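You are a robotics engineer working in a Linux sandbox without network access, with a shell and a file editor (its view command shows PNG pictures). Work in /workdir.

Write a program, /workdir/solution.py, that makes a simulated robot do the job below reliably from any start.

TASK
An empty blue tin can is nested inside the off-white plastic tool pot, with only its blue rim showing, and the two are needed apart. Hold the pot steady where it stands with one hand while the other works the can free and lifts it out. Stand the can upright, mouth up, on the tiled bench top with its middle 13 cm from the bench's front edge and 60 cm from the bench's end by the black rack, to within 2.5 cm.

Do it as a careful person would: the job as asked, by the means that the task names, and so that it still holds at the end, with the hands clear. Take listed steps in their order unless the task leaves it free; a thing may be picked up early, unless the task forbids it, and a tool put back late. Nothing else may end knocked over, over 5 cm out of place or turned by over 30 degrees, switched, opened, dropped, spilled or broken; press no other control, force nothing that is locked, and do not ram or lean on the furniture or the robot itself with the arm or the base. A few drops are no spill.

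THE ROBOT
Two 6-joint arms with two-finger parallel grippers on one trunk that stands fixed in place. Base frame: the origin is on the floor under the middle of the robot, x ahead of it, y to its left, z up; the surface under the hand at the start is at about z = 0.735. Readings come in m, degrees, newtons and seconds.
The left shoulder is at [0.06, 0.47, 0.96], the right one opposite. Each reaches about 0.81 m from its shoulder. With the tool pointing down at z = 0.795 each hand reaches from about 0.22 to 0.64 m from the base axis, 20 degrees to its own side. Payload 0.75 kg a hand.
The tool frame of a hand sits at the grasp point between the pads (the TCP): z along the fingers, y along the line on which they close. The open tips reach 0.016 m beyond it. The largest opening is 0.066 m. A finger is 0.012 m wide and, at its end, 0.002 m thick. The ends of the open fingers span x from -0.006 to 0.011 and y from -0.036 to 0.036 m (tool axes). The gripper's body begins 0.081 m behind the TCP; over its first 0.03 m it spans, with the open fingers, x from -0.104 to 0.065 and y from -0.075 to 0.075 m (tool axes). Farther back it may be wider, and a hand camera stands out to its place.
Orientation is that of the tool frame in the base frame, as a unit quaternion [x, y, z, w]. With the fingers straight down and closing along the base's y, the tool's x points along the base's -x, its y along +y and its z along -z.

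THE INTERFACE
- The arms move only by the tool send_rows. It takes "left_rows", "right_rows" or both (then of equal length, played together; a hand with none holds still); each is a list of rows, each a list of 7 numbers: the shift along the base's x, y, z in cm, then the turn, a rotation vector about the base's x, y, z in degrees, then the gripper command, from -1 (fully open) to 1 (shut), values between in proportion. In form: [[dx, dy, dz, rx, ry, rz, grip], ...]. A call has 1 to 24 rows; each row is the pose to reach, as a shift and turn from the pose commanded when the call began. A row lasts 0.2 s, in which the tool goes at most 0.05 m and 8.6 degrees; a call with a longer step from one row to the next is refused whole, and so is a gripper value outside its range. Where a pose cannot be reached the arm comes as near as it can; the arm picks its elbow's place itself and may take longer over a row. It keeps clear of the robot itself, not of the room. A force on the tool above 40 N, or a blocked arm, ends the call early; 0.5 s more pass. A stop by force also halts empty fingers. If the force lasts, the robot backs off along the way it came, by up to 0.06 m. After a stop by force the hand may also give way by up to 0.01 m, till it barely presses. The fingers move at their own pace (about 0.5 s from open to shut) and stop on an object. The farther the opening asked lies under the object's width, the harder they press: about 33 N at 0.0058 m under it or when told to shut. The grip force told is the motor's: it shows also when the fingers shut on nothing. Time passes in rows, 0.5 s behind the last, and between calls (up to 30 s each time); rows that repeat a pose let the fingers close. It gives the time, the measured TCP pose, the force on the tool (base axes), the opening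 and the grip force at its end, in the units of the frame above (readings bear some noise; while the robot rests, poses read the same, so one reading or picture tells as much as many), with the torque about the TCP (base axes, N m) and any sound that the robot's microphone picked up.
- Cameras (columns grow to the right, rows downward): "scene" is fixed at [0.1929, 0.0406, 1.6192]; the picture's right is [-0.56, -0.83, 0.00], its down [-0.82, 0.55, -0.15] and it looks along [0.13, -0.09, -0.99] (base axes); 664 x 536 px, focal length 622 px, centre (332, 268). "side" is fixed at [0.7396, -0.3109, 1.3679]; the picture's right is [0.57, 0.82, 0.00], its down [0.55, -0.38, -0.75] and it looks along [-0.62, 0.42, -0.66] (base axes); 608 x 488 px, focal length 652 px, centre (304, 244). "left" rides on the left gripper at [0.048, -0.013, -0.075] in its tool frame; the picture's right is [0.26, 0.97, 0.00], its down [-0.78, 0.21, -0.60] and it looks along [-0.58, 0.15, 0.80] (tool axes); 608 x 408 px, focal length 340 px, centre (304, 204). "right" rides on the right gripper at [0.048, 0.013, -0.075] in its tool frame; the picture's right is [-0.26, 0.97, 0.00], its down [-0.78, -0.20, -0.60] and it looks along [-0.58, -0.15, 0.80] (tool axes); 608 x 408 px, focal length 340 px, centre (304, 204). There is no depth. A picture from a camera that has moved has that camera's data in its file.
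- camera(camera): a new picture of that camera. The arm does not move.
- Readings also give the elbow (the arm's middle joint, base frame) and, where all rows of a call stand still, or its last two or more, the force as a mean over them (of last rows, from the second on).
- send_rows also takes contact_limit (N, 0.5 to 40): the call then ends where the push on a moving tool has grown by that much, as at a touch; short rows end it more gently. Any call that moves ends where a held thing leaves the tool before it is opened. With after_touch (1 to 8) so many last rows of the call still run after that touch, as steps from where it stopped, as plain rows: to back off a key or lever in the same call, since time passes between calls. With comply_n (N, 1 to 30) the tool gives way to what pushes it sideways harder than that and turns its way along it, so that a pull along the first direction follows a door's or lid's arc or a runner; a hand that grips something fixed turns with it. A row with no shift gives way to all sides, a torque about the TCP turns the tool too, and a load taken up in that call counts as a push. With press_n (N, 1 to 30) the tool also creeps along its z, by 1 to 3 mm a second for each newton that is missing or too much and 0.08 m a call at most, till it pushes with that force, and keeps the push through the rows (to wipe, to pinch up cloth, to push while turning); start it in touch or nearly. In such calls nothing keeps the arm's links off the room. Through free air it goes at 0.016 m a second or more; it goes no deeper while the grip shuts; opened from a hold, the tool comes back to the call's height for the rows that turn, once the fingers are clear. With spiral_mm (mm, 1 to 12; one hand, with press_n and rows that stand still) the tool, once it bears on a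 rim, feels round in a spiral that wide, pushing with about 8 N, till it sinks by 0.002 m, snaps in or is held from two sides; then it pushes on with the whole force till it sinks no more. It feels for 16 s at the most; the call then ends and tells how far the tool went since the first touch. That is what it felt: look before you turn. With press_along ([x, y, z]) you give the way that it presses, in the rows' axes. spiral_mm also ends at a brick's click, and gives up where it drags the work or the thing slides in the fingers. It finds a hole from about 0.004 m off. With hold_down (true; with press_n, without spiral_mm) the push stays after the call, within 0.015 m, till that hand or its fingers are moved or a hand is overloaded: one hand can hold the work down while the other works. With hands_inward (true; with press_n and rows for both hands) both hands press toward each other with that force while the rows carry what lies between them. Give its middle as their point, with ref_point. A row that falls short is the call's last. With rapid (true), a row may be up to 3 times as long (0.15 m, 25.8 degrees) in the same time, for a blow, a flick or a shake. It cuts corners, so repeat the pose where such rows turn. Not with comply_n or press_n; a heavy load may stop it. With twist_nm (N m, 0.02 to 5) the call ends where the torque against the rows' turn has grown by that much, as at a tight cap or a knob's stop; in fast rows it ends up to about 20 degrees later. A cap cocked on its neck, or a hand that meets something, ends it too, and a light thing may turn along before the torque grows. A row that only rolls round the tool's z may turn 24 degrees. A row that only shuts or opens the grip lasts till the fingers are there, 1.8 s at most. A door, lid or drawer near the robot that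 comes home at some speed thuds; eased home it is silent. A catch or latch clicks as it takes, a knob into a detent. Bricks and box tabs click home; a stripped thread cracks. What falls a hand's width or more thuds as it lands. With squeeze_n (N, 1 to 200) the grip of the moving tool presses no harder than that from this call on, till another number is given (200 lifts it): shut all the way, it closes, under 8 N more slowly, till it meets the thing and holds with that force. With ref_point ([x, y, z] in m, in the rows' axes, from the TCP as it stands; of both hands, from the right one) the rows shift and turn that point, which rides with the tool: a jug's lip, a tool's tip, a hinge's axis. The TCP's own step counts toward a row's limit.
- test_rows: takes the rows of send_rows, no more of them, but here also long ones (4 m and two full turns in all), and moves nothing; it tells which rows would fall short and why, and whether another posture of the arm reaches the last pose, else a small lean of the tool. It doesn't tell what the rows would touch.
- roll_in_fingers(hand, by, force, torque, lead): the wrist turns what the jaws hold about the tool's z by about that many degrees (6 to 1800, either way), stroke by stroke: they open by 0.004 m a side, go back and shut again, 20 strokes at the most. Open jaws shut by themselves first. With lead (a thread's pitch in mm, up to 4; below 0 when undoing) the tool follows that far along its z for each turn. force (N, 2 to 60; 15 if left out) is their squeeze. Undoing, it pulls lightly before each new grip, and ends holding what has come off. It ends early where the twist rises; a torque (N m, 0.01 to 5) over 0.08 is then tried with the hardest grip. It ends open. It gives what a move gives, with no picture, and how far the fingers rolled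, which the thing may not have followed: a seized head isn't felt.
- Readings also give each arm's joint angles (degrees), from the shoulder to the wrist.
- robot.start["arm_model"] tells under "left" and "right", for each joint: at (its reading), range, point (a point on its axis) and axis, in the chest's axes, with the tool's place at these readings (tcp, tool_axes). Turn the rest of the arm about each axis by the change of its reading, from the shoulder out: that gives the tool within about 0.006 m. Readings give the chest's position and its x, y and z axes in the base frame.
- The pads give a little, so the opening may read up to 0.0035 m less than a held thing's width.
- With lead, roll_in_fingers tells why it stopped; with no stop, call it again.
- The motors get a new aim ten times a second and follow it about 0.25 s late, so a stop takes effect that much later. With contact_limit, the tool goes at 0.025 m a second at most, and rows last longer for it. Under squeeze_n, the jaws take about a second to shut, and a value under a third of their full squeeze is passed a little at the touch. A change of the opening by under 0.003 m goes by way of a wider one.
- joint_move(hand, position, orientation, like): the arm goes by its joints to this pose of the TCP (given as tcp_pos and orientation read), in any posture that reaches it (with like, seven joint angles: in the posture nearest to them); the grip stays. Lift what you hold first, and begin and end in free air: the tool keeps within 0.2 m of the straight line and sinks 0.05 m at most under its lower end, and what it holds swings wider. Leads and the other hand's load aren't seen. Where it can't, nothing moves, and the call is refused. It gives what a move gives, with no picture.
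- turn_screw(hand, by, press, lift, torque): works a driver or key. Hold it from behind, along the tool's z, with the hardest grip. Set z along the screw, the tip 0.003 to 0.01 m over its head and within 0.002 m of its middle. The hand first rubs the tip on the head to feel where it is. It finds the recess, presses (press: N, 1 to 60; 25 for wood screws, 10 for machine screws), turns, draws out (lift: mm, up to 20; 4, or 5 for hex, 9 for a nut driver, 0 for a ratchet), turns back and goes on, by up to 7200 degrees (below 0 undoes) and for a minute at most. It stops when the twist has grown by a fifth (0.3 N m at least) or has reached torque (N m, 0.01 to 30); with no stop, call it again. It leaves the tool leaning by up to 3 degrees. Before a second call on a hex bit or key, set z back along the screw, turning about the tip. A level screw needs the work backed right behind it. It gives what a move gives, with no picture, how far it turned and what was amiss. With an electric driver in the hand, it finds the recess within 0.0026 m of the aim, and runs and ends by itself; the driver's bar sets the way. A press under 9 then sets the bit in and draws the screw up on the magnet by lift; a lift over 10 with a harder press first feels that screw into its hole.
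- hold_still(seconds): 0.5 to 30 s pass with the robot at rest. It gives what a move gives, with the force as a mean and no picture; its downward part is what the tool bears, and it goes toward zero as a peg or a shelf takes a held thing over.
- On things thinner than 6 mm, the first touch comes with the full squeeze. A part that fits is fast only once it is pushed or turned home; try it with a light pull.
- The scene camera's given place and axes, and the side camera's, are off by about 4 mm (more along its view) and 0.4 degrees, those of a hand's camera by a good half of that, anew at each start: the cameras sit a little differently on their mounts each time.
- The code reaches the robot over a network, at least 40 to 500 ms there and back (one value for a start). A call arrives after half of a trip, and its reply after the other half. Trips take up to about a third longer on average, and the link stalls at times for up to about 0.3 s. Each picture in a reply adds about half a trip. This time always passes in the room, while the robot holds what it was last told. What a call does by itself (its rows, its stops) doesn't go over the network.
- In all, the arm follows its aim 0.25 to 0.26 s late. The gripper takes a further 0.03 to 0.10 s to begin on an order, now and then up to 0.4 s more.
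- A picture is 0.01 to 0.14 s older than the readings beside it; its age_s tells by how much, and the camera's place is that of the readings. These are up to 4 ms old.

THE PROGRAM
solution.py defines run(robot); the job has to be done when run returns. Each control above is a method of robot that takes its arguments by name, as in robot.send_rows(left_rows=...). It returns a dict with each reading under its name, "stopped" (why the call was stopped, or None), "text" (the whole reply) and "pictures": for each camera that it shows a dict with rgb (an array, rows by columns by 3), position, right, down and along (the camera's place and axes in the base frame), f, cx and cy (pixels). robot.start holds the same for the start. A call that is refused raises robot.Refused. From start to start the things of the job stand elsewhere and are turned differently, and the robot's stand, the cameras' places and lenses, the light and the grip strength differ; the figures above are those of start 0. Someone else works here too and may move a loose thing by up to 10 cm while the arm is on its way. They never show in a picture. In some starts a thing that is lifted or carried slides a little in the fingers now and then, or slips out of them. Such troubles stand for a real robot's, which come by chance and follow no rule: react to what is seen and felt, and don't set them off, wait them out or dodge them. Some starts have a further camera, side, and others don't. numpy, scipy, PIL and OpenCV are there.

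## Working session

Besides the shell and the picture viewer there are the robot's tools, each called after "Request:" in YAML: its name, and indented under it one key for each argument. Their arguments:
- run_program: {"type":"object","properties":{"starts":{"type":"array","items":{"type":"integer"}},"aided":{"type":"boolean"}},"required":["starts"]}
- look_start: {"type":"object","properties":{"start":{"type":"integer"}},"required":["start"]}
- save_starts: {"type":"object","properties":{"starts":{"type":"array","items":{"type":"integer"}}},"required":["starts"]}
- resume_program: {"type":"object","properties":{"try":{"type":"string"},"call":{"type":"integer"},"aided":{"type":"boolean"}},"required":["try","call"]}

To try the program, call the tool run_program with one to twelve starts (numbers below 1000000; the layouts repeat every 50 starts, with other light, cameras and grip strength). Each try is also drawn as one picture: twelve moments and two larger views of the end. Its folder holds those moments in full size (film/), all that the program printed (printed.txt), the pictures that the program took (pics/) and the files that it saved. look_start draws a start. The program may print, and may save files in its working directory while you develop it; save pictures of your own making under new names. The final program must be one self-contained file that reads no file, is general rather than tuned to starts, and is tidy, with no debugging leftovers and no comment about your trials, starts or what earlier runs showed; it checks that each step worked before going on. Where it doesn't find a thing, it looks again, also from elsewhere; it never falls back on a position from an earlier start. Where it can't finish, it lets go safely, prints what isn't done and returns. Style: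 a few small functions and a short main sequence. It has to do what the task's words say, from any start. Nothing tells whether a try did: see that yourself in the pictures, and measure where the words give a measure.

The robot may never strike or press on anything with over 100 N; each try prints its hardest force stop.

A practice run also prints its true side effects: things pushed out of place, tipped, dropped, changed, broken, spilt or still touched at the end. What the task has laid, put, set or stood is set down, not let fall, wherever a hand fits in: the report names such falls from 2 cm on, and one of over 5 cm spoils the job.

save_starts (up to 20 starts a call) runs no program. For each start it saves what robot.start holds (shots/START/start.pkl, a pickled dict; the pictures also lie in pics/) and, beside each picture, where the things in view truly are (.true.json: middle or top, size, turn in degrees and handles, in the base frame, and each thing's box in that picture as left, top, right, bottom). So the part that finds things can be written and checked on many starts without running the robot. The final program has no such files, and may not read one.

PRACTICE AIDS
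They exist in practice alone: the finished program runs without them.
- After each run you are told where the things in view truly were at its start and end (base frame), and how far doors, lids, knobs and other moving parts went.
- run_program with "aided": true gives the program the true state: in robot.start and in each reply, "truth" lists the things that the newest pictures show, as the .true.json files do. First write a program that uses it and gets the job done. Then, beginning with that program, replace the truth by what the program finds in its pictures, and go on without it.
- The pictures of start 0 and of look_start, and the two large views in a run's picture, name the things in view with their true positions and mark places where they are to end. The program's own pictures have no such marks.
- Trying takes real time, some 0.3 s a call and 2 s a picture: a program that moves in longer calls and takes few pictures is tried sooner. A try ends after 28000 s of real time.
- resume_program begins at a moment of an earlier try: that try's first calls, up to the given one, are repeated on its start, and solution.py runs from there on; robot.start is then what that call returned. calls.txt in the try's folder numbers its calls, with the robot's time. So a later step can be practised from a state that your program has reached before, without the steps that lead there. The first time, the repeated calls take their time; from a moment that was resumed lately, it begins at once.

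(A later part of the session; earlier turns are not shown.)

```bash
cd /workdir; cat dev/p1.py dev/p2.py; cat dev/build.sh dev/final.sh dev/debug.py
```

```text
"""Lifts the blue can out of the off-white pot and stands it at its place on the tiled bench.

The tile pattern is the common frame: it gives the bench's edges and corrects the pose of each hand's camera.
One hand presses the pot down by its rim; the other spreads its fingers inside the can and lifts it out.
Lengths are in metres and angles in radians.
"""
import itertools
from collections import namedtuple
from types import SimpleNamespace

import cv2
import numpy as np
from scipy import ndimage, optimize
from scipy.spatial.transform import Rotation

UP = np.array([0.0, 0.0, 1.0])
BENCH_Z = 0.735
FROM_FRONT, FROM_END = 0.13, 0.60  # the can's place, from the bench's edges
ORIGIN = np.array([0.45, 0.0, 0.0])  # of the bench's coordinates; any point ahead of the robot serves
TILE_STEPS = np.array([[0.08, 0.0], [0.04, 0.072]])  # the shifts under which the pattern repeats
TILE_CELLS = np.array([[1 / 0.04, 0.0], [1 / 0.08, 1 / 0.048]])  # from bench coordinates to tile counts

OPEN = 0.066
HOLDING_REACH = 0.815  # from a shoulder to the farthest pot that its hand can hold
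EASY_STRETCH = 0.562  # from a shoulder to its wrist, with the elbow still well bent
CARRY_HEIGHT = 0.16  # of the can's foot over the bench while it passes the pot
HANGING_SLANT = 0.06  # of a vessel on the leaning fingers
# Per joint, how far its aim must lead to make up for gravity and for friction; each arm refines this as it moves.
SAG_AND_PLAY = np.radians([[0, -1.55, -0.37, 0, 0.1, 0], [0.15, 1.2, 0.48, 0.1, 0.22, 0.05]]).T
# The left hand's poses for finding the bench's end: along and into the bench from the shoulder, swing and lean.
LOOKOUTS = ((0.46, -0.03, -0.45, 0.4), (0.42, 0.05, -0.35, 0.25), (0.38, 0.11, -0.25, 0.17),
            (0.32, 0.14, -0.25, 0.17), (0.26, 0.14, -0.35, 0.17), (0.3, 0.05, -0.55, 0.17))

Vessel = namedtuple("Vessel", "name radius top grip_depth")
POT = Vessel("pot", 0.0435, BENCH_Z + 0.125, 0.022)
CAN = Vessel("can", 0.031, BENCH_Z + 0.11, 0.007)


class Setback(Exception):
    """A step did not work."""


def require(condition, trouble):
    if not condition:
        raise Setback(trouble)


def heading(angle):
    return np.array([np.cos(angle), np.sin(angle), 0.0])


def bearing(vector):
    return np.arctan2(vector[1], vector[0])


def apart(a, b):
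    return np.linalg.norm((a - b)[:2])


def turn(vector):
    return Rotation.from_rotvec(vector).as_matrix()


def rotvec(matrix):
    return Rotation.from_matrix(matrix).as_rotvec()


def grid(middle, reach, step):
    sides = [np.arange(-round(r / step), round(r / step) + 1) * step for r in reach]
    return middle + np.stack(np.meshgrid(*sides), -1).reshape(-1, len(reach))


def climb(score, start, steps):
    options = {"initial_simplex": start + np.vstack([np.zeros(len(start)), np.diag(steps)]), "fatol": 1e-3}
    found = optimize.minimize(lambda x: -score(x), start, method="Nelder-Mead", options=options)
    return found.x, -found.fun


def thin(items, count):
    return items[np.random.default_rng(0).permutation(len(items))[:count]]


# Seeing


class View:
    """A picture with its camera's pose."""

    def __init__(self, picture):
        self.rgb = cv2.GaussianBlur(np.asarray(picture["rgb"], np.float32), (0, 0), 0.8)
        self.shade = np.log(self.rgb.mean(-1) + 20)
        self.place = np.array(picture["position"], float)
        self.axes = turn(rotvec(np.column_stack([picture[axis] for axis in ("right", "down", "along")])))
        self.focal, self.centre = picture["f"], np.array([picture["cx"], picture["cy"]]) - 0.5
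        self.registered = False

    def shade_at(self, points):
        local = (points - self.place) @ self.axes
        pixels = self.centre + self.focal * local[..., :2] / np.maximum(local[..., 2:], 1e-3)
        return ndimage.map_coordinates(self.shade, np.moveaxis(pixels[..., ::-1], -1, 0), order=1, cval=np.nan)

    def on_bench(self, pixels, change=np.zeros(6)):
        """Where the pixels meet the bench plane, with the camera turned and shifted by change."""
        rays = np.c_[(pixels - self.centre) / self.focal, np.ones(len(pixels))] @ (turn(change[:3]) @ self.axes).T
        place = self.place + change[3:]
        return place + rays * (BENCH_Z - place[2]) / np.minimum(rays[:, 2:], -1e-3)

    def is_near(self, points):
        return np.linalg.norm(points - self.place, axis=1) < 1

    def red_pixels(self):
        """The pixels of red tiles, and those on their sharp outlines."""
        r, g, b = np.moveaxis(self.rgb, -1, 0)
        redness = (r - 2 * g + b) / (r + g + b + 30)
        red = ndimage.binary_opening((redness > 0.11) & (r > 1.25 * b))
        outline = red & ~ndimage.binary_erosion(red, border_value=1) & (ndimage.minimum_filter(redness, 5) < 0.05)
        return [np.argwhere(mask)[:, ::-1].astype(float) for mask in (red, outline)]


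class Bench:
    """The bench's tile pattern: its direction, its offset and where it stops at the front."""

    def __init__(self, yaw, *offset):
        self.yaw, self.offset, self.front = yaw, np.array(offset), -np.inf
        self.axes = np.array([heading(yaw), heading(yaw + np.pi / 2)])

    def flat(self, points):
        """Distances along and into the bench."""
        return (points - ORIGIN) @ self.axes.T

    def point(self, along, into, height):
        return ORIGIN + np.array([along, into]) @ self.axes + height * UP

    def behind_front(self, points, margin=0.0):
        return self.flat(points)[:, 1] > self.front + margin

    def cells(self, points):
        return (self.flat(points) - self.offset) @ TILE_CELLS.T

    def on_red(self, points):
        return np.floor(self.cells(points)).sum(-1) % 3 == 0

    def likeness(self, points):
        """A smooth score that peaks when the points lie on red tiles."""
        s, t = (self.cells(points).T - 0.5) * (2 * np.pi / 3)
        return np.mean(np.cos(s + t) + np.cos(2 * s - t) + np.cos(2 * t - s))

    def outline_gap(self, points):
        """How far, in tiles, each point lies outside the nearest red tile."""
        cells = self.cells(points)[:, None]
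        corners = np.floor(cells) + grid(0, (1, 1), 1)
        return np.where(corners.sum(-1) % 3 == 0, np.abs(cells - corners - 0.5).max(-1) - 0.5, 9).min(1)


def pattern_stop(distances, matches):
    """The least distance down to which the red pixels go on matching the pattern."""
    order = np.argsort(-distances)
    gains = np.cumsum(matches[order] - 0.75)
    return distances[order][np.argmax(gains > gains.max() - 5)]


def rough_bench(faces):
    """The direction and offset of the pattern that best explains these red points."""
    few, offsets = thin(faces, 1500), grid(0, (0.4, 0.4), 0.2) @ TILE_STEPS

    def likeness(guess):
        return Bench(*guess).likeness(few)

    sectors = np.radians(np.arange(-180, 0, 2)).reshape(6, -1)
    guesses = [max(([yaw, *offset] for yaw in yaws for offset in offsets), key=likeness) for yaws in sectors]
    fits = [climb(likeness, guess, [0.01, 0.005, 0.005])[0] for guess in guesses]
    return max(fits, key=lambda fit: Bench(*fit).on_red(faces).mean())


def fit_bench(view):
    """The bench as a fixed camera shows it, or None."""
    faces, outlines = view.red_pixels()
    if len(faces) < 2000:
        return None
    faces, outlines = view.on_bench(faces), view.on_bench(thin(outlines, 6000))
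    fit = rough_bench(faces)
    for _ in range(3):
        bench = Bench(*fit)
        bench.front = pattern_stop(bench.flat(faces)[:, 1], bench.on_red(faces))
        inside = outlines[bench.behind_front(outlines, 0.005)]
        fit = optimize.least_squares(lambda guess: Bench(*guess).outline_gap(inside), fit,
                                     loss="cauchy", f_scale=0.05, x_scale=0.01).x
    matches = bench.on_red(faces[bench.behind_front(faces)])
    return bench if len(matches) > 2000 and matches.mean() > 0.8 else None


def register(view, bench, doubt):
    """Corrects a hand camera's pose, uncertain by doubt (turn, shift), by the tiles; tells whether they matched."""
    faces, outlines = view.red_pixels()
    scale = np.repeat(doubt, 3)

    def usable(pixels, change):
        points = view.on_bench(pixels, change * scale)
        return pixels[bench.behind_front(points, 0.01) & view.is_near(points)]

    def coarse(change):
        return 0.015 * change @ change - bench.likeness(view.on_bench(few, change * scale))

    def fine(change):
        gaps = bench.outline_gap(view.on_bench(edges, change * scale))
        return 0.005 * change @ change + np.log1p((gaps / 0.04) ** 2).mean()

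    few = thin(usable(faces, np.zeros(6)), 800)
    if len(few) < 800:
        return False
    guesses = sorted(grid(0, (2.4, 2.4, 2.4, 0, 0, 0), 0.6), key=coarse)[:20]
    change = min((optimize.minimize(coarse, guess) for guess in guesses), key=lambda found: found.fun).x
    repeats = grid(0, (2, 2), 1) @ TILE_STEPS @ bench.axes / doubt[1]
    for _ in range(2):
        change[3:] = min(change[3:] + repeats, key=np.linalg.norm)
        edges = thin(usable(outlines, change), 2000)
        change = optimize.minimize(fine, change, tol=1e-3).x
    matches = bench.on_red(view.on_bench(usable(faces, change), change * scale))
    view.quality = matches.mean(), len(matches), change  #DBG
    if len(matches) < 800 or matches.mean() < 0.8 or np.abs(change).max() > 4:
        return False
    view.place, view.axes = view.place + (change * scale)[3:], turn((change * scale)[:3]) @ view.axes
    return True


def fit_end(view, bench):
    """How far along the bench the tiles in view stop toward the rack, or None if too few show."""
    points = view.on_bench(view.red_pixels()[0])
    points = points[bench.behind_front(points) & view.is_near(points)]
    along, matches = bench.flat(points)[:, 0], bench.on_red(points)
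    for near in np.arange(along.min(), along.max(), 0.01):
        strip = matches[np.abs(along - near) < 0.02]
        if len(strip) > 120 and strip.mean() > 0.85:
            return pattern_stop(along[along < near + 0.03], matches[along < near + 0.03])
    return None


def mouth_score(view, middles, radius, band, count):
    """How clearly a light rim round a dark mouth shows at these places, up to 1."""
    spokes = np.array([heading(a) for a in np.arange(count) * 2 * np.pi / count])
    rim, inside = (view.shade_at(middles[..., None, :] + r * spokes) for r in (radius + band, radius - band))
    return np.nan_to_num(np.tanh(2 * (rim - inside))).mean(-1)


def find_mouth(view, radius, near, reach, rise=0.0, least_score=0.55):
    """The middle of a level round mouth within reach of near and rise of its height, or None."""

    def refine(start, band):
        return climb(lambda middle: mouth_score(view, middle, radius, band, 180), start, [0.001, 0.001, rise / 10])

    tried = grid(near, (reach, reach, rise), 0.003)
    likeliest = tried[np.argsort(mouth_score(view, tried, radius, 0.0018, 24))[-12:]]
    middle, score = max((refine(start, 0.0013) for start in likeliest), key=lambda found: found[1])
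    view.score = score  #DBG
    pixel = np.linalg.norm(middle - view.place) / view.focal
    return refine(middle, 1.2 * pixel)[0] if score > least_score else None


def fingers_from_middle(view, middle, azimuth):
    """How far short of a dark mouth's middle the light wedge of the shut fingers ends in the picture."""
    ahead = heading(azimuth)
    points = middle + grid([-0.023, 0.0], (0.012, 0.012), 0.0005) @ [ahead, np.cross(UP, ahead)]
    flanks = points[:, None] - [r * heading(azimuth + a) for a in (-0.96, 0.96) for r in np.arange(1, 9) / 1000]
    contrast = view.shade_at(flanks - 0.0012 * ahead) - view.shade_at(flanks + 0.0012 * ahead)
    return (middle - points[np.nan_to_num(np.tanh(6 * contrast)).mean(1).argmax()]) @ ahead


# Moving


def hand_axes(azimuth, lean):
    """Tool axes that lean from straight down toward azimuth, with the camera on the upper side."""
    z = np.sin(lean) * heading(azimuth) - np.cos(lean) * UP
    y = heading(azimuth - np.pi / 2)
    return np.column_stack([np.cross(y, z), y, z])


class Chain:
    """The kinematics of one arm's six working joints."""

    def __init__(self, model, chest):
        self.real = np.ptp(model["range"], axis=1) > 0
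        self.rest, self.limits = np.radians(model["at"])[self.real], np.radians(model["range"])[self.real].T
        self.limits += np.radians([[5, 5, 28, 5, 5, 5], [-5, -3, -5, -5, -5, -5]])
        self.pivots, self.hinges = (model["point"] + chest)[self.real], np.array(model["axis"])[self.real]
        self.rest_place, self.rest_axes = model["tcp"] + chest, turn(rotvec(np.transpose(model["tool_axes"])))
        self.shoulder, self.hand_length = self.pivots[1], np.linalg.norm(self.rest_place - self.pivots[4])

    def forward(self, joints):
        spin, slide = np.eye(3), np.zeros(3)
        for pivot, step in zip(self.pivots, turn(self.hinges * (joints - self.rest)[:, None])):
            spin, slide = spin @ step, slide + spin @ (pivot - step @ pivot)
        return spin @ self.rest_place + slide, spin @ self.rest_axes

    def miss(self, joints, place, axes):
        at, facing = self.forward(joints)
        return np.r_[at - place, 0.04 * rotvec(facing @ axes.T)]

    def solve(self, place, axes, seed, bounded=True):
        """The joints nearest to a pose; beyond reach the place comes before the orientation."""
        bounds = self.limits if bounded else (-np.inf, np.inf)
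        return optimize.least_squares(self.miss, np.clip(seed, *bounds), bounds=bounds, args=(place, axes),
                                      gtol=1e-9, max_nfev=40).x

    def posture(self, place, axes):
        """The joints for a pose with the wrist least rolled."""
        waist = self.hinges[0, 2] * bearing(place - self.shoulder)
        seeds = ([waist, 0.5, 1.4, first, 0.6, last] for first in (-1.8, 0, 1.8) for last in (-1.8, 1.8))
        found = [self.solve(place, axes, seed) for seed in seeds]
        return min(found, key=lambda q: np.linalg.norm(self.miss(q, place, axes)) + 1e-4 * np.abs(q[3:]).max())


class Arm(Chain):
    """One arm. It learns how far each joint's aim must lead, and where its camera shows it to be."""

    def __init__(self, robot, name):
        super().__init__(robot.start["arm_model"][name], np.array(robot.start["chest position"]))
        self.robot, self.name, self.reply = robot, name, robot.start
        self.side = 1 if name == "left" else -1
        self.aim, self.grip = self.joints() + SAG_AND_PLAY[:, 0], -1.0
        self.sag_and_play, self.doubt = SAG_AND_PLAY.copy(), np.tile(np.eye(2), (6, 1, 1))
        self.shift, self.twist = np.zeros(3), np.eye(3)  # from the pose that is read to the true one
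        self.bench = self.load = self.view = None

    def reading(self, key):
        return np.array(self.reply[f"{self.name}_{key}"])

    def read_pose(self):
        return self.reading("tcp_pos"), Rotation.from_quat(self.reading("orientation")).as_matrix()

    def pose(self):
        place, axes = self.read_pose()
        return place + self.shift, self.twist @ axes

    def joints(self):
        return self.solve(*self.read_pose(), np.radians(self.reading("joint angles"))[self.real], bounded=False)

    def stretch(self, place, axes):
        """The distance from the shoulder to the wrist that a pose needs."""
        return np.linalg.norm(place - self.shift - self.hand_length * self.twist.T @ axes[:, 2] - self.shoulder)

    def stopped(self):
        """Whether the last call was cut short. Only at long reach may mere joint friction read as a great force."""
        if self.reply["stopped"]:
            print("STOP", self.reply["stopped"][:90], self.reading("joint angles"), self.reading("finger_gap"))  #DBG
            self.aim = self.joints() + self.sag_and_play[:, 0]
            self.doubt += np.diag([1.0, 0.0])
            require(self.stretch(*self.pose()) > 0.54, f"the {self.name} arm was stopped: {self.reply['stopped']}")
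        return bool(self.reply["stopped"])

    def tries(self):
        yield from range(6)
        raise Setback(f"the {self.name} arm is stopped again and again")

    def jump(self, place, axes):
        """Goes through free air by the joints; where the robot plans no way, by even steps of all joints."""
        aim = self.posture(place, axes) + SAG_AND_PLAY[:, 0]
        place, axes = self.forward(aim)
        like = np.zeros(len(self.real))
        like[self.real] = np.degrees(aim)
        self.shift, self.twist = np.zeros(3), np.eye(3)
        self.doubt += np.diag([1.0, 0.25])
        for _ in self.tries():
            try:
                self.reply = self.robot.joint_move(hand=self.name, position=place.tolist(), like=like.tolist(),
                                                   orientation=Rotation.from_matrix(axes).as_quat().tolist())
            except self.robot.Refused:
                print("REFUSED jump")  #DBG
                if self.send(np.linspace(self.aim, aim, 48)):
                    return
            else:
                self.aim = aim
                if not self.stopped():
                    return

    def send(self, aims):
        """Plays joint aims as rows; tells whether they all ran."""
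        for first in range(0, len(aims), 24):
            start, facing = self.forward(self.aim)
            rows = [np.r_[100 * (place - start), np.degrees(rotvec(axes @ facing.T)), self.grip].tolist()
                    for place, axes in map(self.forward, aims[first:first + 24])]
            self.reply = self.robot.send_rows(**{f"{self.name}_rows": rows})
            self.aim = aims[first + len(rows) - 1]
            if self.stopped():
                return False
        return True

    def set_gap(self, gap):
        self.grip = 1 - 2 * gap / OPEN
        for _ in self.tries():
            if self.send([self.aim]):
                return

    def plan(self, place, axes, step):
        """The aims for a straight line, and the way each joint last turns; a joint turning back takes up its play."""
        held = joints = self.joints()
        start, facing = self.forward(joints)
        shift, swing = place - self.pose()[0], rotvec(self.twist.T @ axes @ facing.T)
        count = int(max(np.linalg.norm(shift) / step, np.linalg.norm(swing) / 0.05)) + 1
        aims, way, lead = [self.aim], np.zeros(6), self.aim - joints
        for share in np.arange(1, count + 1) / count:
            joints = self.solve(start + share * shift, turn(share * swing) @ facing, joints)
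            moving = np.abs(joints - held) > [0.001, 0.001, 0.001, 0.006, 0.004, 0.01]
            way = np.where(moving, np.sign(joints - held), way)
            lead = np.where(moving, self.sag_and_play[:, 0] + way * self.sag_and_play[:, 1], lead)
            slack = np.abs(held + lead - aims[-1]).max()
            if slack > 0.015:
                aims.extend(np.linspace(aims[-1], held + lead, int(slack / 0.04) + 2)[1:])
            held = np.where(moving, joints, held)
            aims.append(held + lead)
        return aims[1:] + aims[-1:] * 2, way

    def move(self, place, axes, step=0.015, free=True):
        distance = np.linalg.norm(place - self.pose()[0])
        for _ in self.tries():
            aims, way = self.plan(place, axes, step)
            if self.send(aims):
                return self.learn(way * free, distance)

    def learn(self, way, distance):
        """A Kalman step on the sag and play of each joint that turned freely."""
        surprise = self.aim - self.joints() - self.sag_and_play[:, 0] - way * self.sag_and_play[:, 1]
        self.doubt += np.diag([4.0, 1.0]) * (distance + 0.005)
        for joint in np.flatnonzero(way * (np.abs(surprise) < 0.035)):
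            weights, doubt = np.array([1, way[joint]]), self.doubt[joint]
            gain = doubt @ weights / (weights @ doubt @ weights + 0.005)
            self.sag_and_play[joint] += gain * surprise[joint]
            doubt -= np.outer(gain, weights @ doubt)
        least, most = SAG_AND_PLAY * [1, 0.3] - [0.02, 0], SAG_AND_PLAY * [1, 2] + [0.02, 0.003]
        self.sag_and_play = np.clip(self.sag_and_play, least, most)

    def settle(self, place, axes, step=0.015, within=0.005):
        """Moves and corrects until the hand is at its place; an error in height counts half."""
        for _ in range(4):
            self.move(place, axes, step)
            error = np.linalg.norm((self.pose()[0] - place) * [1, 1, 0.5])
            if error < within:
                return
        require(error < within + 0.005, f"the {self.name} hand cannot get to its place")

    def bear_down(self, place, axes, above):
        """Lowers the hand from above place by small steps, until what lies under it holds it back."""
        heights = [np.inf, self.pose()[0][2]]
        for aim in place + np.outer(np.arange(above, -0.03, -0.004), UP):
            self.move(aim, axes, step=0.003, free=False)
            heights.append(self.pose()[0][2])
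            has_sunk = heights[1] - heights[-1] > 0.004  # until then the joints' friction alone may hold it
            if np.ptp(heights[-3:]) < 0.0025 and heights[-1] - aim[2] > (0.0065 if has_sunk else 0.016):
                return
        raise Setback(f"the {self.name} hand met nothing")

    def look(self):
        """A picture from the hand; where the tiles show, they correct the hand's pose."""
        view = View(self.robot.camera(camera=self.name)["pictures"][self.name])
        tcp, axes = self.read_pose()[0], view.axes
        offset = view.place - tcp
        view.place, view.axes = tcp + self.shift + self.twist @ offset, self.twist @ axes
        view.registered = register(view, self.bench, (0.025, 0.006) if self.shift.any() else (0.06, 0.012))
        if view.registered:
            self.twist = view.axes @ axes.T
            self.shift = view.place - self.twist @ offset - tcp
        return view

    def find(self, vessel, near, reach):
        """Where the hand's camera shows a vessel's mouth; if it has been moved, the step must be planned anew."""
        self.view = self.look()
        middle = find_mouth(self.view, vessel.radius, near, reach, rise=0.012)
        require(middle is not None, f"the {self.name} hand does not see the {vessel.name}")
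        require(apart(middle, near) < 0.025 or not self.view.registered, f"the {vessel.name} has been moved")
        return middle

    def park(self):
        """Draws the empty hand up from its work, opens it and takes it out of the cameras' way."""
        place, axes = self.pose()
        home = self.shoulder + [0.28, 0.0, 0.13]
        if place[2] < POT.top + 0.08 or self.grip > -1:
            self.move(place + 0.012 * UP, axes, step=0.006)
            self.move(place + 0.06 * (UP - axes[:, 2]), axes)
        if self.grip > -1:
            self.set_gap(OPEN)
        if np.linalg.norm(place - home) > 0.03:
            self.jump(home, hand_axes(-self.side * np.pi / 2, 0.0))


class Load:
    """A vessel that hangs on fingers spread inside its mouth. It is steered by the middle of its foot."""

    def __init__(self, arm, vessel, mouth, azimuth, lean):
        place, axes = arm.pose()
        self.arm, self.vessel, self.azimuth, self.lean = arm, vessel, azimuth, lean
        self.offset, self.gap = axes.T @ (mouth - place), arm.reading("finger_gap")
        self.body = axes.T @ (HANGING_SLANT * heading(azimuth) - UP) * (vessel.top - BENCH_Z)

    def held(self):
        return self.arm.reading("finger_gap") < OPEN - 0.003

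    def hang(self):
        """The foot in tool axes; the tapered fingers part further as the vessel slides down them."""
        return self.offset + self.body + [0, 0, self.arm.reading("finger_gap") - self.gap]

    def foot(self):
        place, axes = self.arm.pose()
        return place + axes @ self.hang()

    def look(self):
        """Corrects by a picture where the hand is and how the vessel hangs; the fingers hide part of its rim."""
        view = self.arm.look()
        axes = self.arm.pose()[1]
        expected = self.foot() - axes @ self.body
        mouth = find_mouth(view, self.vessel.radius, expected, 0.012, rise=0.009, least_score=0.42)
        print("     held", None if mouth is None else ((mouth - expected) * 1000).round(1))  #DBG
        if mouth is not None:
            self.offset += axes.T @ ((mouth - expected) * [1, 1, 0])

    def hand_pose(self, foot):
        """The hand's pose for this place of the foot; it leans more where the elbow would get too straight."""
        for lean in self.lean + np.radians(np.arange(0, 20, 0.25)):
            axes = hand_axes(self.azimuth, lean)
            if self.arm.stretch(foot - axes @ self.hang(), axes) < EASY_STRETCH:
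                break
        return foot - axes @ self.hang(), axes

    def centred(self, foot, share):
        """The place for the foot that keeps this lowest share of the slanting vessel centred over foot."""
        return foot + self.hand_pose(foot)[1] @ self.body * [share / 2, share / 2, 0]

    def carry(self, foot, step=0.012, within=0.008):
        self.arm.settle(*self.hand_pose(foot), step, within)
        require(self.held(), f"the {self.vessel.name} slipped off the fingers")

    def set_down(self, foot, above=0.012):
        self.arm.bear_down(*self.hand_pose(foot), above)
        self.let_go()

    def let_go(self):
        self.arm.set_gap(0.01)
        self.arm.load = None
        self.arm.park()
cd /workdir && cat dev/p1.py dev/p2.py dev/p3.py dev/debug.py > solution.py && python3 -c "import ast;ast.parse(open('solution.py').read())" && python3 -c "import solution" && echo built
cd /workdir && cat dev/p1.py dev/p2.py dev/p3.py | grep -v '#DBG' > solution.py && python3 -c "import solution" && echo final built


# ---- development hooks
import pickle, time
np.set_printoptions(precision=4, suppress=True, linewidth=220)
LOG = []
class Spy:
    def __init__(s, robot): s._r = robot; s.start = robot.start; s.Refused = robot.Refused; s.truth = robot.start.get('truth'); s.clock = 0; s.n = 0
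    def __getattr__(s, name):
        def call(**k):
            r = getattr(s._r, name)(**k); LOG.append((name, k, r)); s.n += 1
            s.truth = r.get('truth', s.truth); s.clock = r.get('clock', s.clock); return r
        return call
    def things(s):
        return ' '.join('%s %s y%s t%s;' % (t['name'][-3:], t['centre'], t.get('yaw'), t.get('tilt')) for t in s.truth or [] if t['name'] in ('white tool pot', 'blue tool can'))
def _wrap(name, text):
    f = getattr(Arm, name)
    def g(self, *a, **k):
        r = None
        try:
            r = f(self, *a, **k); return r
        finally: print(f'{self.robot.n:3d} t{self.robot.clock:.0f} {self.name[0].upper()} {name}', text(self, r, *a, **k))
    setattr(Arm, name, g)
_mm = lambda v: (np.array(v) * 1000).round(1)
_st = lambda s: f"F {s.reading('wrist_force')} gap {s.reading('finger_gap')} | {s.robot.things()}"
_wrap('move', lambda s, r, p, A, *a, **k: f"{p} err {_mm(s.pose()[0]-p)} {np.degrees(rotvec(s.pose()[1]@A.T)).round(1)} " + _st(s))
_wrap('jump', lambda s, r, p, A: f"{p} err {_mm(s.pose()[0]-p)} q {s.reading('joint angles')} lean {np.degrees(np.arccos(-A[2,2])):.0f}")
_wrap('set_gap', lambda s, r, g: f"{g} at {s.pose()[0]} " + _st(s))
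def _lk(s, v):
    s.view = v; q = getattr(v, 'quality', (0, 0))
    return f"{v.registered} q {q[0]:.2f} {q[1]} twist {np.degrees(rotvec(s.twist)).round(1)} shift {_mm(s.shift)}"
_wrap('look', _lk)
_wrap('find', lambda s, r, v, near, reach: f"{v.name} {r} score {s.view.score:.2f} moved {_mm(r-near) if r is not None else None}")
_run = run
def run(robot):
    try: _run(Spy(robot))
    finally: pickle.dump(LOG, open('log.pkl', 'wb'))

_fm = find_mouth
def find_mouth(view, radius, near, reach, rise=0.0, least_score=0.55):
    r = _fm(view, radius, near, reach, rise, least_score); print('     mouth', radius, r, 'score %.2f' % view.score); return r
_fg = find_goal
def find_goal(*a):
    r = _fg(*a); print('     GOAL', r); return r

_print = print
def print(*a):
    with open('trace.txt', 'a') as f: _print(*a, file=f)
    if str(a[0]).startswith(('Setback', 'Done', 'Not', 'REFUSED', 'RUBS')): _print(*[str(x)[:110] if not str(x).startswith('Done') else 'Done' for x in a])
```

```bash
cd /workdir; ls runs | tail -30; cat dev/hang.py; ls runs/*044* | head -30
```

```text
042_start35
042_start379
042_start435
042_start479
042_start485
042_start494
043_start135
043_start29
043_start335
043_start344
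043_start35
043_start369
043_start379
043_start385
043_start435
043_start479
043_start485
043_start494
044_start135
044_start29
044_start303
044_start335
044_start344
044_start35
044_start379
044_start385
044_start435
044_start459
044_start495
044_start610
import pickle,sys,glob,numpy as np
from scipy.spatial.transform import Rotation
for d in sum((sorted(glob.glob(f'runs/{a}*')) for a in sys.argv[1:]),[]):
    L=pickle.load(open(d+'/log.pkl','rb')); h=None; print(d)
    for i,(n,a,r) in enumerate(L):
        if n=='camera': continue
        for s in ('left','right'):
            rows=a.get(s+'_rows')
            if rows and rows[-1][6]==-1 and 0.015<r[s+'_finger_gap']<0.06 and h is None: h=s
            if rows and h==s and rows[-1][6]>-1: h=None
        if h:
            c=[t for t in r.get('truth',[]) if t['name']=='blue tool can']
            A=Rotation.from_quat(r[h+'_orientation']).as_matrix(); p=np.array(r[h+'_tcp_pos'])
            o='left' if h=='right' else 'right'
            if c: print(i+1,r['clock'],n[:4],'own' if h+'_rows' in a else 'oth','gap %.1f'%(1000*r[h+'_finger_gap']),'z %.3f'%c[0]['centre'][2],'tool',(1000*(np.array(c[0]['centre'])-p)@A).round(1),'tilt',c[0]['tilt'],'lean %.1f roll %.1f'%(np.degrees(np.arccos(-A[2,2])),np.degrees(np.arcsin(A[2,1]))),'holder z',r[o+'_tcp_pos'][2])
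runs/044_start135:
calls.txt
film
film.png
log.pkl
pics
printed.txt
solution.py
trace.txt

runs/044_start29:
calls.txt
film
film.png
log.pkl
pics
printed.txt
solution.py
trace.txt

runs/044_start303:
calls.txt
film
film.png
log.pkl
pics
printed.txt
solution.py
trace.txt
```

```bash
cd /workdir; python3 dev/hang.py 044_start385 044_start135 043_start385 043_start135
```

```text
runs/044_start385
46 94.3 send own gap 33.5 z 0.794 tool [-31.9   3.3  36.7] tilt 0 lean 34.0 roll -0.9 holder z 0.8688
48 98.2 send own gap 40.0 z 0.798 tool [-31.7   2.2  40.5] tilt 3 lean 37.9 roll -0.5 holder z 0.8697
49 100.7 send own gap 40.2 z 0.829 tool [-31.4   2.2  40.9] tilt 3 lean 36.7 roll -1.4 holder z 0.8682
50 103.6 send own gap 40.2 z 0.869 tool [-30.6   2.7  41.5] tilt 5 lean 39.1 roll -1.8 holder z 0.8681
51 107.5 send own gap 40.2 z 0.955 tool [-31.3   1.8  41. ] tilt 10 lean 43.3 roll -2.2 holder z 0.8681
52 109.8 send oth gap 40.2 z 0.957 tool [-30.9   2.4  40.6] tilt 10 lean 43.4 roll -2.3 holder z 0.8814
53 112.5 send oth gap 40.2 z 0.958 tool [-31.    2.4  41.1] tilt 10 lean 43.5 roll -2.3 holder z 0.9568
54 114.4 send oth gap 40.2 z 0.959 tool [-31.3   2.8  41. ] tilt 10 lean 43.6 roll -2.4 holder z 0.9571
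55 117.6 join oth gap 40.2 z 0.960 tool [-31.4   2.2  41.6] tilt 10 lean 43.7 roll -2.4 holder z 1.0878
56 120.9 send own gap 40.2 z 0.958 tool [-31.2   4.2  41.2] tilt 0 lean 33.3 roll -1.7 holder z 1.0892
57 125.1 send own gap 40.5 z 0.824 tool [-30.6   3.8  43.1] tilt 1 lean 32.7 roll -1.3 holder z 1.0908
58 128.0 send own gap 65.9 z 0.769 tool [ 72.8  59.5 174.7] tilt 90 lean 33.8 roll -2.0 holder z 1.0912
runs/044_start135
46 78.4 send own gap 31.0 z 0.794 tool [-32.5   3.3  35. ] tilt 1 lean 33.5 roll -0.7 holder z 0.868
48 81.7 send own gap 39.2 z 0.797 tool [-32.8   0.5  39.8] tilt 3 lean 38.6 roll 0.3 holder z 0.8685
49 83.8 send own gap 39.2 z 0.821 tool [-32.5   0.6  40.5] tilt 2 lean 37.5 roll 0.6 holder z 0.8684
50 85.7 send own gap 40.0 z 0.837 tool [-33.   2.  40.] tilt 3 lean 38.5 roll -0.2 holder z 0.8684
51 87.5 send own gap 40.0 z 0.871 tool [-32.2   2.6  40.5] tilt 6 lean 40.1 roll -0.9 holder z 0.8684
52 90.7 send own gap 40.0 z 0.953 tool [-31.6   3.3  41.5] tilt 11 lean 43.6 roll -0.3 holder z 0.8684
53 92.6 send oth gap 40.0 z 0.954 tool [-31.4   2.7  41.9] tilt 11 lean 43.8 roll -0.3 holder z 0.8837
54 95.1 send oth gap 40.0 z 0.956 tool [-31.1   3.1  41.5] tilt 11 lean 43.9 roll -0.4 holder z 0.9557
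55 97.1 send oth gap 40.0 z 0.957 tool [-31.    3.   41.5] tilt 11 lean 44.0 roll -0.5 holder z 0.9561
56 100.0 join oth gap 40.0 z 0.958 tool [-31.7   3.1  41.9] tilt 11 lean 44.1 roll -0.5 holder z 1.0884
57 102.8 send own gap 40.0 z 0.960 tool [-31.2   4.9  41.9] tilt 2 lean 34.1 roll -1.2 holder z 1.0896
58 106.7 send own gap 40.2 z 0.823 tool [-31.1   4.3  42.9] tilt 2 lean 33.1 roll -0.4 holder z 1.0908
59 109.5 send own gap 40.2 z 0.814 tool [-30.7   3.7  43.8] tilt 2 lean 33.3 roll -0.4 holder z 1.0912
61 112.4 send own gap 40.2 z 0.804 tool [-30.6   4.4  43.9] tilt 3 lean 31.4 roll -0.1 holder z 1.0913
62 113.6 send own gap 58.4 z 0.794 tool [-22.6  -1.6  62.1] tilt 7 lean 32.4 roll -0.8 holder z 1.0914
63 114.9 send own gap 66.0 z 0.790 tool [-16.8  -6.1  67.3] tilt 0 lean 32.3 roll -0.7 holder z 1.0915
64 116.7 send own gap 66.0 z 0.790 tool [-18.4  -5.1  65.5] tilt 0 lean 33.0 roll -0.9 holder z 1.0917
65 118.5 send own gap 66.0 z 0.790 tool [-18.3  -5.1  65.4] tilt 0 lean 33.0 roll -1.1 holder z 1.0919
66 120.7 send own gap 66.0 z 0.790 tool [-20.7  -3.9  64.3] tilt 1 lean 34.2 roll -1.4 holder z 1.0921
67 123.3 send own gap 66.0 z 0.790 tool [-20.3  -4.   64.2] tilt 1 lean 34.2 roll -1.6 holder z 1.0923
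82 153.4 send own gap 29.6 z 0.790 tool [-20.4   2.8  39.2] tilt 1 lean 21.4 roll -0.7 holder z 1.0939
84 156.9 send own gap 30.4 z 0.803 tool [-20.    2.6  39.8] tilt 1 lean 19.2 roll 0.3 holder z 1.094
85 158.7 send own gap 30.4 z 0.815 tool [-19.    2.6  39.6] tilt 1 lean 20.5 roll -0.4 holder z 1.0941
87 161.6 send own gap 30.4 z 0.807 tool [-19.    3.2  40.1] tilt 1 lean 20.6 roll -0.1 holder z 1.0942
88 163.4 send own gap 30.4 z 0.803 tool [-19.2   2.8  40.3] tilt 1 lean 20.7 roll -0.4 holder z 1.0943
89 165.1 send own gap 30.4 z 0.799 tool [-19.2   2.8  39.7] tilt 2 lean 20.8 roll -0.7 holder z 1.0943
90 166.5 send own gap 30.4 z 0.794 tool [-19.    3.1  39.7] tilt 2 lean 20.5 roll -0.7 holder z 1.0943
91 167.7 send own gap 30.6 z 0.791 tool [-18.    2.5  40.3] tilt 2 lean 20.5 roll -0.7 holder z 1.0944
92 169.1 send own gap 30.6 z 0.791 tool [-19.8   2.6  39.3] tilt 1 lean 20.9 roll -0.7 holder z 1.0944
93 170.7 send own gap 30.8 z 0.790 tool [-20.5   3.3  39.7] tilt 1 lean 21.4 roll -0.8 holder z 1.0944
runs/043_start385
53 109.9 send own gap 35.1 z 0.794 tool [-34.    1.8  36.7] tilt 0 lean 36.0 roll -0.7 holder z 0.8679
55 113.8 send own gap 39.2 z 0.798 tool [-33.7   0.3  38.9] tilt 2 lean 38.4 roll -1.1 holder z 0.8692
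56 116.3 send own gap 39.4 z 0.826 tool [-32.9   0.4  39.6] tilt 2 lean 37.5 roll -0.7 holder z 0.8684
57 118.8 send own gap 39.4 z 0.871 tool [-32.8   1.2  39.7] tilt 5 lean 40.0 roll -1.7 holder z 0.8684
58 122.3 send own gap 39.4 z 0.952 tool [-32.5   1.1  38.9] tilt 8 lean 43.8 roll -2.0 holder z 0.8683
59 124.6 send oth gap 39.4 z 0.953 tool [-32.6   0.7  39.8] tilt 9 lean 43.9 roll -2.0 holder z 0.8831
60 127.3 send oth gap 39.4 z 0.955 tool [-32.    0.9  39.4] tilt 9 lean 44.0 roll -2.1 holder z 0.9567
61 129.2 send oth gap 39.4 z 0.956 tool [-32.2   1.   39.5] tilt 9 lean 44.2 roll -2.1 holder z 0.9566
62 132.5 join oth gap 39.4 z 0.957 tool [-32.8   1.1  40.1] tilt 9 lean 44.3 roll -2.1 holder z 1.0921
63 135.6 send own gap 39.4 z 0.960 tool [-32.5   2.6  39.9] tilt 1 lean 35.5 roll -1.9 holder z 1.0923
64 139.7 send own gap 39.7 z 0.824 tool [-32.5   1.8  41.3] tilt 1 lean 34.9 roll -1.6 holder z 1.0925
65 142.8 send own gap 40.0 z 0.818 tool [-31.7   1.3  42. ] tilt 1 lean 35.1 roll -1.2 holder z 1.0925
67 146.2 send own gap 40.0 z 0.810 tool [-32.3   1.8  42.6] tilt 1 lean 35.3 roll -1.2 holder z 1.0927
68 147.9 send own gap 40.2 z 0.804 tool [-32.5   1.3  42.1] tilt 1 lean 35.0 roll -0.7 holder z 1.0928
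69 149.6 send own gap 40.2 z 0.800 tool [-32.    1.1  41.9] tilt 1 lean 34.7 roll -0.3 holder z 1.0929
70 151.2 send own gap 40.2 z 0.796 tool [-32.1   1.9  42.4] tilt 1 lean 34.5 roll -0.8 holder z 1.0929
71 152.9 send own gap 40.2 z 0.792 tool [-31.9   1.2  43.1] tilt 1 lean 35.2 roll -0.7 holder z 1.093
72 155.1 send own gap 40.2 z 0.791 tool [-31.6   1.   42.5] tilt 1 lean 35.3 roll -0.7 holder z 1.0933
73 157.1 send own gap 40.2 z 0.791 tool [-32.5   1.1  41.9] tilt 1 lean 35.5 roll -0.9 holder z 1.0934
74 159.3 send own gap 40.2 z 0.791 tool [-33.5   1.3  41.3] tilt 1 lean 36.3 roll -0.5 holder z 1.0935
runs/043_start135
40 70.2 send own gap 33.2 z 0.794 tool [-34.2   3.4  35. ] tilt 0 lean 35.6 roll -0.9 holder z 0.8683
42 73.2 send own gap 39.2 z 0.797 tool [-32.8   1.3  40.1] tilt 2 lean 38.8 roll -0.3 holder z 0.8692
43 75.4 send own gap 39.2 z 0.822 tool [-32.8   1.3  39.9] tilt 2 lean 37.2 roll -0.0 holder z 0.8682
44 77.0 send own gap 39.2 z 0.836 tool [-32.7   1.1  40.6] tilt 3 lean 38.6 roll -0.7 holder z 0.8682
45 78.8 send own gap 40.0 z 0.868 tool [-33.    2.4  40.3] tilt 5 lean 40.1 roll -0.8 holder z 0.8682
46 82.0 send own gap 40.0 z 0.950 tool [-32.5   2.7  40.4] tilt 9 lean 44.2 roll -1.4 holder z 0.8682
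47 84.0 send oth gap 40.0 z 0.952 tool [-32.3   1.9  40.3] tilt 9 lean 44.2 roll -1.5 holder z 0.8812
48 86.4 send oth gap 40.0 z 0.954 tool [-31.9   2.1  40.1] tilt 9 lean 44.4 roll -1.5 holder z 0.9555
49 88.4 send oth gap 40.0 z 0.955 tool [-32.2   2.3  39.9] tilt 9 lean 44.5 roll -1.6 holder z 0.9558
50 91.3 join oth gap 40.0 z 0.956 tool [-32.9   2.2  40.2] tilt 9 lean 44.6 roll -1.7 holder z 1.0929
51 94.4 send own gap 40.0 z 0.961 tool [-32.1   4.2  41.1] tilt 1 lean 35.7 roll -1.5 holder z 1.0926
52 98.1 send own gap 40.0 z 0.826 tool [-32.1   2.8  41.7] tilt 1 lean 35.1 roll -0.9 holder z 1.0926
53 100.9 send own gap 40.0 z 0.819 tool [-31.5   2.5  41.9] tilt 1 lean 35.2 roll -1.1 holder z 1.0926
55 103.8 send own gap 40.0 z 0.808 tool [-32.3   3.   42.6] tilt 1 lean 34.6 roll -0.9 holder z 1.0927
56 105.6 send own gap 40.0 z 0.803 tool [-32.1   2.5  42.1] tilt 1 lean 34.2 roll -1.3 holder z 1.0927
57 107.4 send own gap 40.0 z 0.801 tool [-31.6   2.   42.6] tilt 0 lean 34.8 roll -1.4 holder z 1.0928
58 109.2 send own gap 40.0 z 0.793 tool [-31.7   2.7  42.8] tilt 0 lean 34.1 roll -1.4 holder z 1.0929
59 110.5 send own gap 40.0 z 0.790 tool [-32.2   1.9  42.8] tilt 0 lean 34.3 roll -1.5 holder z 1.0929
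60 111.9 send own gap 40.8 z 0.790 tool [-32.9   1.2  42.6] tilt 0 lean 34.7 roll -0.8 holder z 1.093
61 113.5 send own gap 40.8 z 0.790 tool [-33.    0.7  42.6] tilt 0 lean 35.3 roll -1.0 holder z 1.0931
```

```bash
cd /workdir; cat dev/gaps.py; for r in 036 037 038 040 041 043 044; do python3 dev/gaps.py $r; done 2>&1 | cut -c1-170
```

```text
"""gap history while the can hangs"""
import pickle,sys,glob,re,numpy as np
for d in sum((sorted(glob.glob(f'runs/{a}*')) for a in sys.argv[1:]),[]):
    try: L=pickle.load(open(d+'/log.pkl','rb'))
    except Exception: continue
    seq=[]; h=None
    for n,a,r in L:
        if n=='camera': continue
        for s in ('left','right'):
            rows=a.get(s+'_rows')
            if rows and rows[-1][6]==-1 and 0.015<r[s+'_finger_gap']<0.06 and h is None: h=s; seq.append([])
            if rows and h==s and rows[-1][6]>-1: h=None
        if h:
            z=[t['centre'][2] for t in r.get('truth',[]) if t['name']=='blue tool can']
            seq[-1].append((r['clock'],r[h+'_finger_gap'],z[0] if z else np.nan))
    out=[]
    for s in seq:
        s=np.array(s); 
        if len(s)<3: continue
        j=np.diff(s[:,1])*1000
        out.append('%.1f>%.1f..%.1f (%ds, maxjump later %.1f)'%(s[0,1]*1000,s[1,1]*1000,s[-1,1]*1000,s[-1,0]-s[0,0],j[1:].max()))
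    print(d[5:],' | '.join(out))
036_start213 30.8>31.2..32.8 (41s, maxjump later 0.4)
036_start301 29.0>32.8..34.0 (42s, maxjump later 0.3)
036_start303 32.3>37.0..37.2 (15s, maxjump later 0.2) | 33.0>40.0..40.5 (45s, maxjump later 0.3) | 34.5>35.0..35.2 (14s, maxjump later 0.2)
036_start318 26.4>31.0..32.5 (50s, maxjump later 0.2)
036_start328 27.4>28.1..31.7 (45s, maxjump later 0.8)
036_start331 29.7>30.7..32.3 (46s, maxjump later 0.2)
036_start335 33.0>35.1..39.8 (42s, maxjump later 4.4)
036_start338 23.8>29.2..30.2 (40s, maxjump later 0.3)
036_start341 29.6>30.0..30.7 (40s, maxjump later 0.4)
036_start355 27.4>28.9..31.1 (44s, maxjump later 0.8)
036_start369 23.8>31.3..35.5 (40s, maxjump later 2.3)
036_start379 35.2>39.8..39.9 (40s, maxjump later 0.1)
037_start303 32.3>36.2..36.7 (12s, maxjump later 0.3) | 32.5>39.8..40.0 (45s, maxjump later 0.2)
037_start318 24.9>27.7..31.0 (50s, maxjump later 0.6)
037_start338 24.8>29.7..31.9 (42s, maxjump later 0.8)
037_start369 24.7>30.5..34.8 (40s, maxjump later 2.8)
037_start456 31.1>31.1..31.8 (16s, maxjump later 0.4) | 35.0>35.3..36.4 (48s, maxjump later 0.4) | 46.2>56.0..56.7 (21s, maxjump later 0.4)
037_start459 24.4>29.2..29.9 (21s, maxjump later 0.2) | 26.5>28.7..29.6 (48s, maxjump later 0.2) | 33.6>37.7..37.8 (20s, maxjump later 0.1)
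037_start460 29.1>29.3..30.1 (17s, maxjump later 0.3) | 30.4>32.4..33.7 (46s, maxjump later 0.2) | 43.6>57.3..58.0 (18s, maxjump later 0.3)
037_start477 30.3>31.3..32.0 (15s, maxjump later 0.3) | 34.7>36.2..37.4 (45s, maxjump later 0.2) | 42.2>56.1..57.0 (20s, maxjump later 0.2)
037_start482 33.1>33.5..34.2 (20s, maxjump later 0.4) | 28.4>31.3..32.8 (44s, maxjump later 0.4) | 46.1>55.8..56.2 (20s, maxjump later 0.4)
037_start494 33.8>34.0..34.7 (17s, maxjump later 0.2) | 37.2>39.8..40.0 (44s, maxjump later 0.1) | 34.7>36.0..36.2 (16s, maxjump later 0.2)
037_start495 23.8>29.5..30.5 (17s, maxjump later 0.5) | 27.0>28.3..32.5 (44s, maxjump later 2.5) | 37.7>49.3..58.0 (22s, maxjump later 8.5)
037_start496 32.9>32.9..36.0 (40s, maxjump later 1.8)
038_start301 29.3>30.0..31.5 (41s, maxjump later 0.3)
038_start328 29.2>29.9..32.0 (42s, maxjump later 1.4)
038_start331 32.1>32.3..33.4 (44s, maxjump later 0.3)
038_start335 33.0>34.8..42.6 (46s, maxjump later 5.0)
038_start338 26.2>30.0..31.3 (41s, maxjump later 0.3)
038_start355 27.8>30.7..31.8 (41s, maxjump later 0.4)
038_start369 26.4>31.3..34.2 (39s, maxjump later 1.9)
038_start379 33.2>39.9..40.3 (41s, maxjump later 0.2)
040_start610 32.4>32.4..33.1 (18s, maxjump later 0.3) | 32.2>33.6..35.5 (49s, maxjump later 0.3) | 43.2>56.4..57.8 (19s, maxjump later 1.0)
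041_start213 30.0>30.4..32.0 (40s, maxjump later 0.4)
041_start303 33.5>37.5..38.0 (16s, maxjump later 0.3) | 35.0>39.5..40.0 (45s, maxjump later 0.3) | 35.5>55.5..60.2 (18s, maxjump later 4.2)
041_start331 28.1>30.1..31.3 (44s, maxjump later 0.2)
041_start335 33.3>35.1..56.2 (45s, maxjump later 21.1)
041_start456 32.5>32.5..32.9 (15s, maxjump later 0.4) | 37.1>37.1..38.1 (46s, maxjump later 0.4) | 46.5>56.3..56.7 (19s, maxjump later 0.4)
041_start459 26.2>28.6..29.3 (20s, maxjump later 0.2) | 29.0>29.3..30.7 (46s, maxjump later 0.2) | 36.2>37.0..37.4 (21s, maxjump later 0.4)
041_start460 26.9>27.2..28.2 (18s, maxjump later 0.3) | 27.7>28.6..32.0 (42s, maxjump later 0.9) | 39.0>53.4..57.8 (18s, maxjump later 4.1)
041_start477 27.7>28.6..29.4 (17s, maxjump later 0.5) | 32.5>34.8..36.4 (46s, maxjump later 0.2) | 43.2>57.0..57.3 (16s, maxjump later 0.2)
041_start482 35.3>35.6..36.4 (21s, maxjump later 0.4) | 32.4>33.8..34.9 (43s, maxjump later 0.4) | 42.8>56.2..57.2 (19s, maxjump later 0.7)
041_start494 32.4>33.6..34.0 (15s, maxjump later 0.2) | 32.5>36.6..37.9 (43s, maxjump later 0.2) | 34.7>34.8..34.8 (16s, maxjump later 0.0)
041_start495 25.0>30.0..31.0 (21s, maxjump later 0.5) | 25.5>28.0..30.0 (46s, maxjump later 0.3) | 38.0>56.0..59.0 (19s, maxjump later 2.5)
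041_start610 32.4>32.4..33.6 (21s, maxjump later 0.3) | 32.9>35.0..36.2 (50s, maxjump later 0.3) | 44.2>57.1..57.6 (20s, maxjump later 0.3)
043_start135 33.2>39.2..40.8 (43s, maxjump later 0.8)
043_start29 25.7>40.3..40.9 (49s, maxjump later 0.3)
043_start335 33.3>39.3..40.0 (44s, maxjump later 0.3)
043_start344 33.6>39.1..39.4 (16s, maxjump later 0.3) | 31.9>33.1..33.8 (17s, maxjump later 0.3) | 27.6>28.1..30.0 (44s, maxjump later 0.3) | 41.3>55.4..55.7 (18s, maxjum
043_start35 34.0>39.3..40.3 (47s, maxjump later 0.3)
043_start369 24.5>31.2..33.2 (39s, maxjump later 0.8)
043_start379 29.9>39.8..39.9 (44s, maxjump later 0.1)
043_start385 35.1>39.2..40.2 (49s, maxjump later 0.3)
043_start435 33.2>39.2..40.2 (44s, maxjump later 0.2)
043_start479 38.4>40.0..40.6 (42s, maxjump later 0.2)
043_start485 34.2>39.3..39.9 (46s, maxjump later 0.4)
043_start494 36.3>39.6..40.0 (16s, maxjump later 0.2) | 35.8>39.6..39.9 (45s, maxjump later 0.2) | 48.0>55.0..55.4 (21s, maxjump later 0.2)
044_start135 31.0>39.2..66.0 (44s, maxjump later 18.2) | 29.6>30.4..30.8 (17s, maxjump later 0.2)
044_start29 29.4>39.6..39.9 (48s, maxjump later 0.3)
044_start303 32.0>36.2..36.7 (17s, maxjump later 0.3) | 28.5>40.0..40.3 (45s, maxjump later 0.3) | 33.8>35.2..35.5 (16s, maxjump later 0.3)
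044_start335 34.8>39.3..39.5 (43s, maxjump later 0.2)
044_start344 33.1>39.4..39.6 (17s, maxjump later 0.2) | 32.4>33.6..35.5 (45s, maxjump later 0.3) | 30.7>33.6..33.6 (21s, maxjump later 0.0)
044_start35 34.0>39.3..40.0 (49s, maxjump later 0.3)
044_start379 33.0>39.8..39.9 (43s, maxjump later 0.1)
044_start385 33.5>40.0..65.9 (33s, maxjump later 25.4)
044_start435 34.0>39.2..39.8 (41s, maxjump later 0.2)
044_start459 27.2>27.7..28.8 (17s, maxjump later 0.7) | 29.0>30.2..31.4 (46s, maxjump later 0.2) | 40.6>57.1..57.4 (20s, maxjump later 0.2)
044_start495 26.5>30.0..30.7 (20s, maxjump later 0.5) | 24.8>28.8..29.7 (17s, maxjump later 0.3) | 26.5>28.5..29.3 (41s, maxjump later 0.3) | 40.5>56.5..57.5 (19s, maxjum
044_start610 30.5>30.7..31.4 (21s, maxjump later 0.5) | 30.7>32.9..34.3 (48s, maxjump later 0.3) | 43.7>54.5..57.8 (24s, maxjump later 2.9)
```

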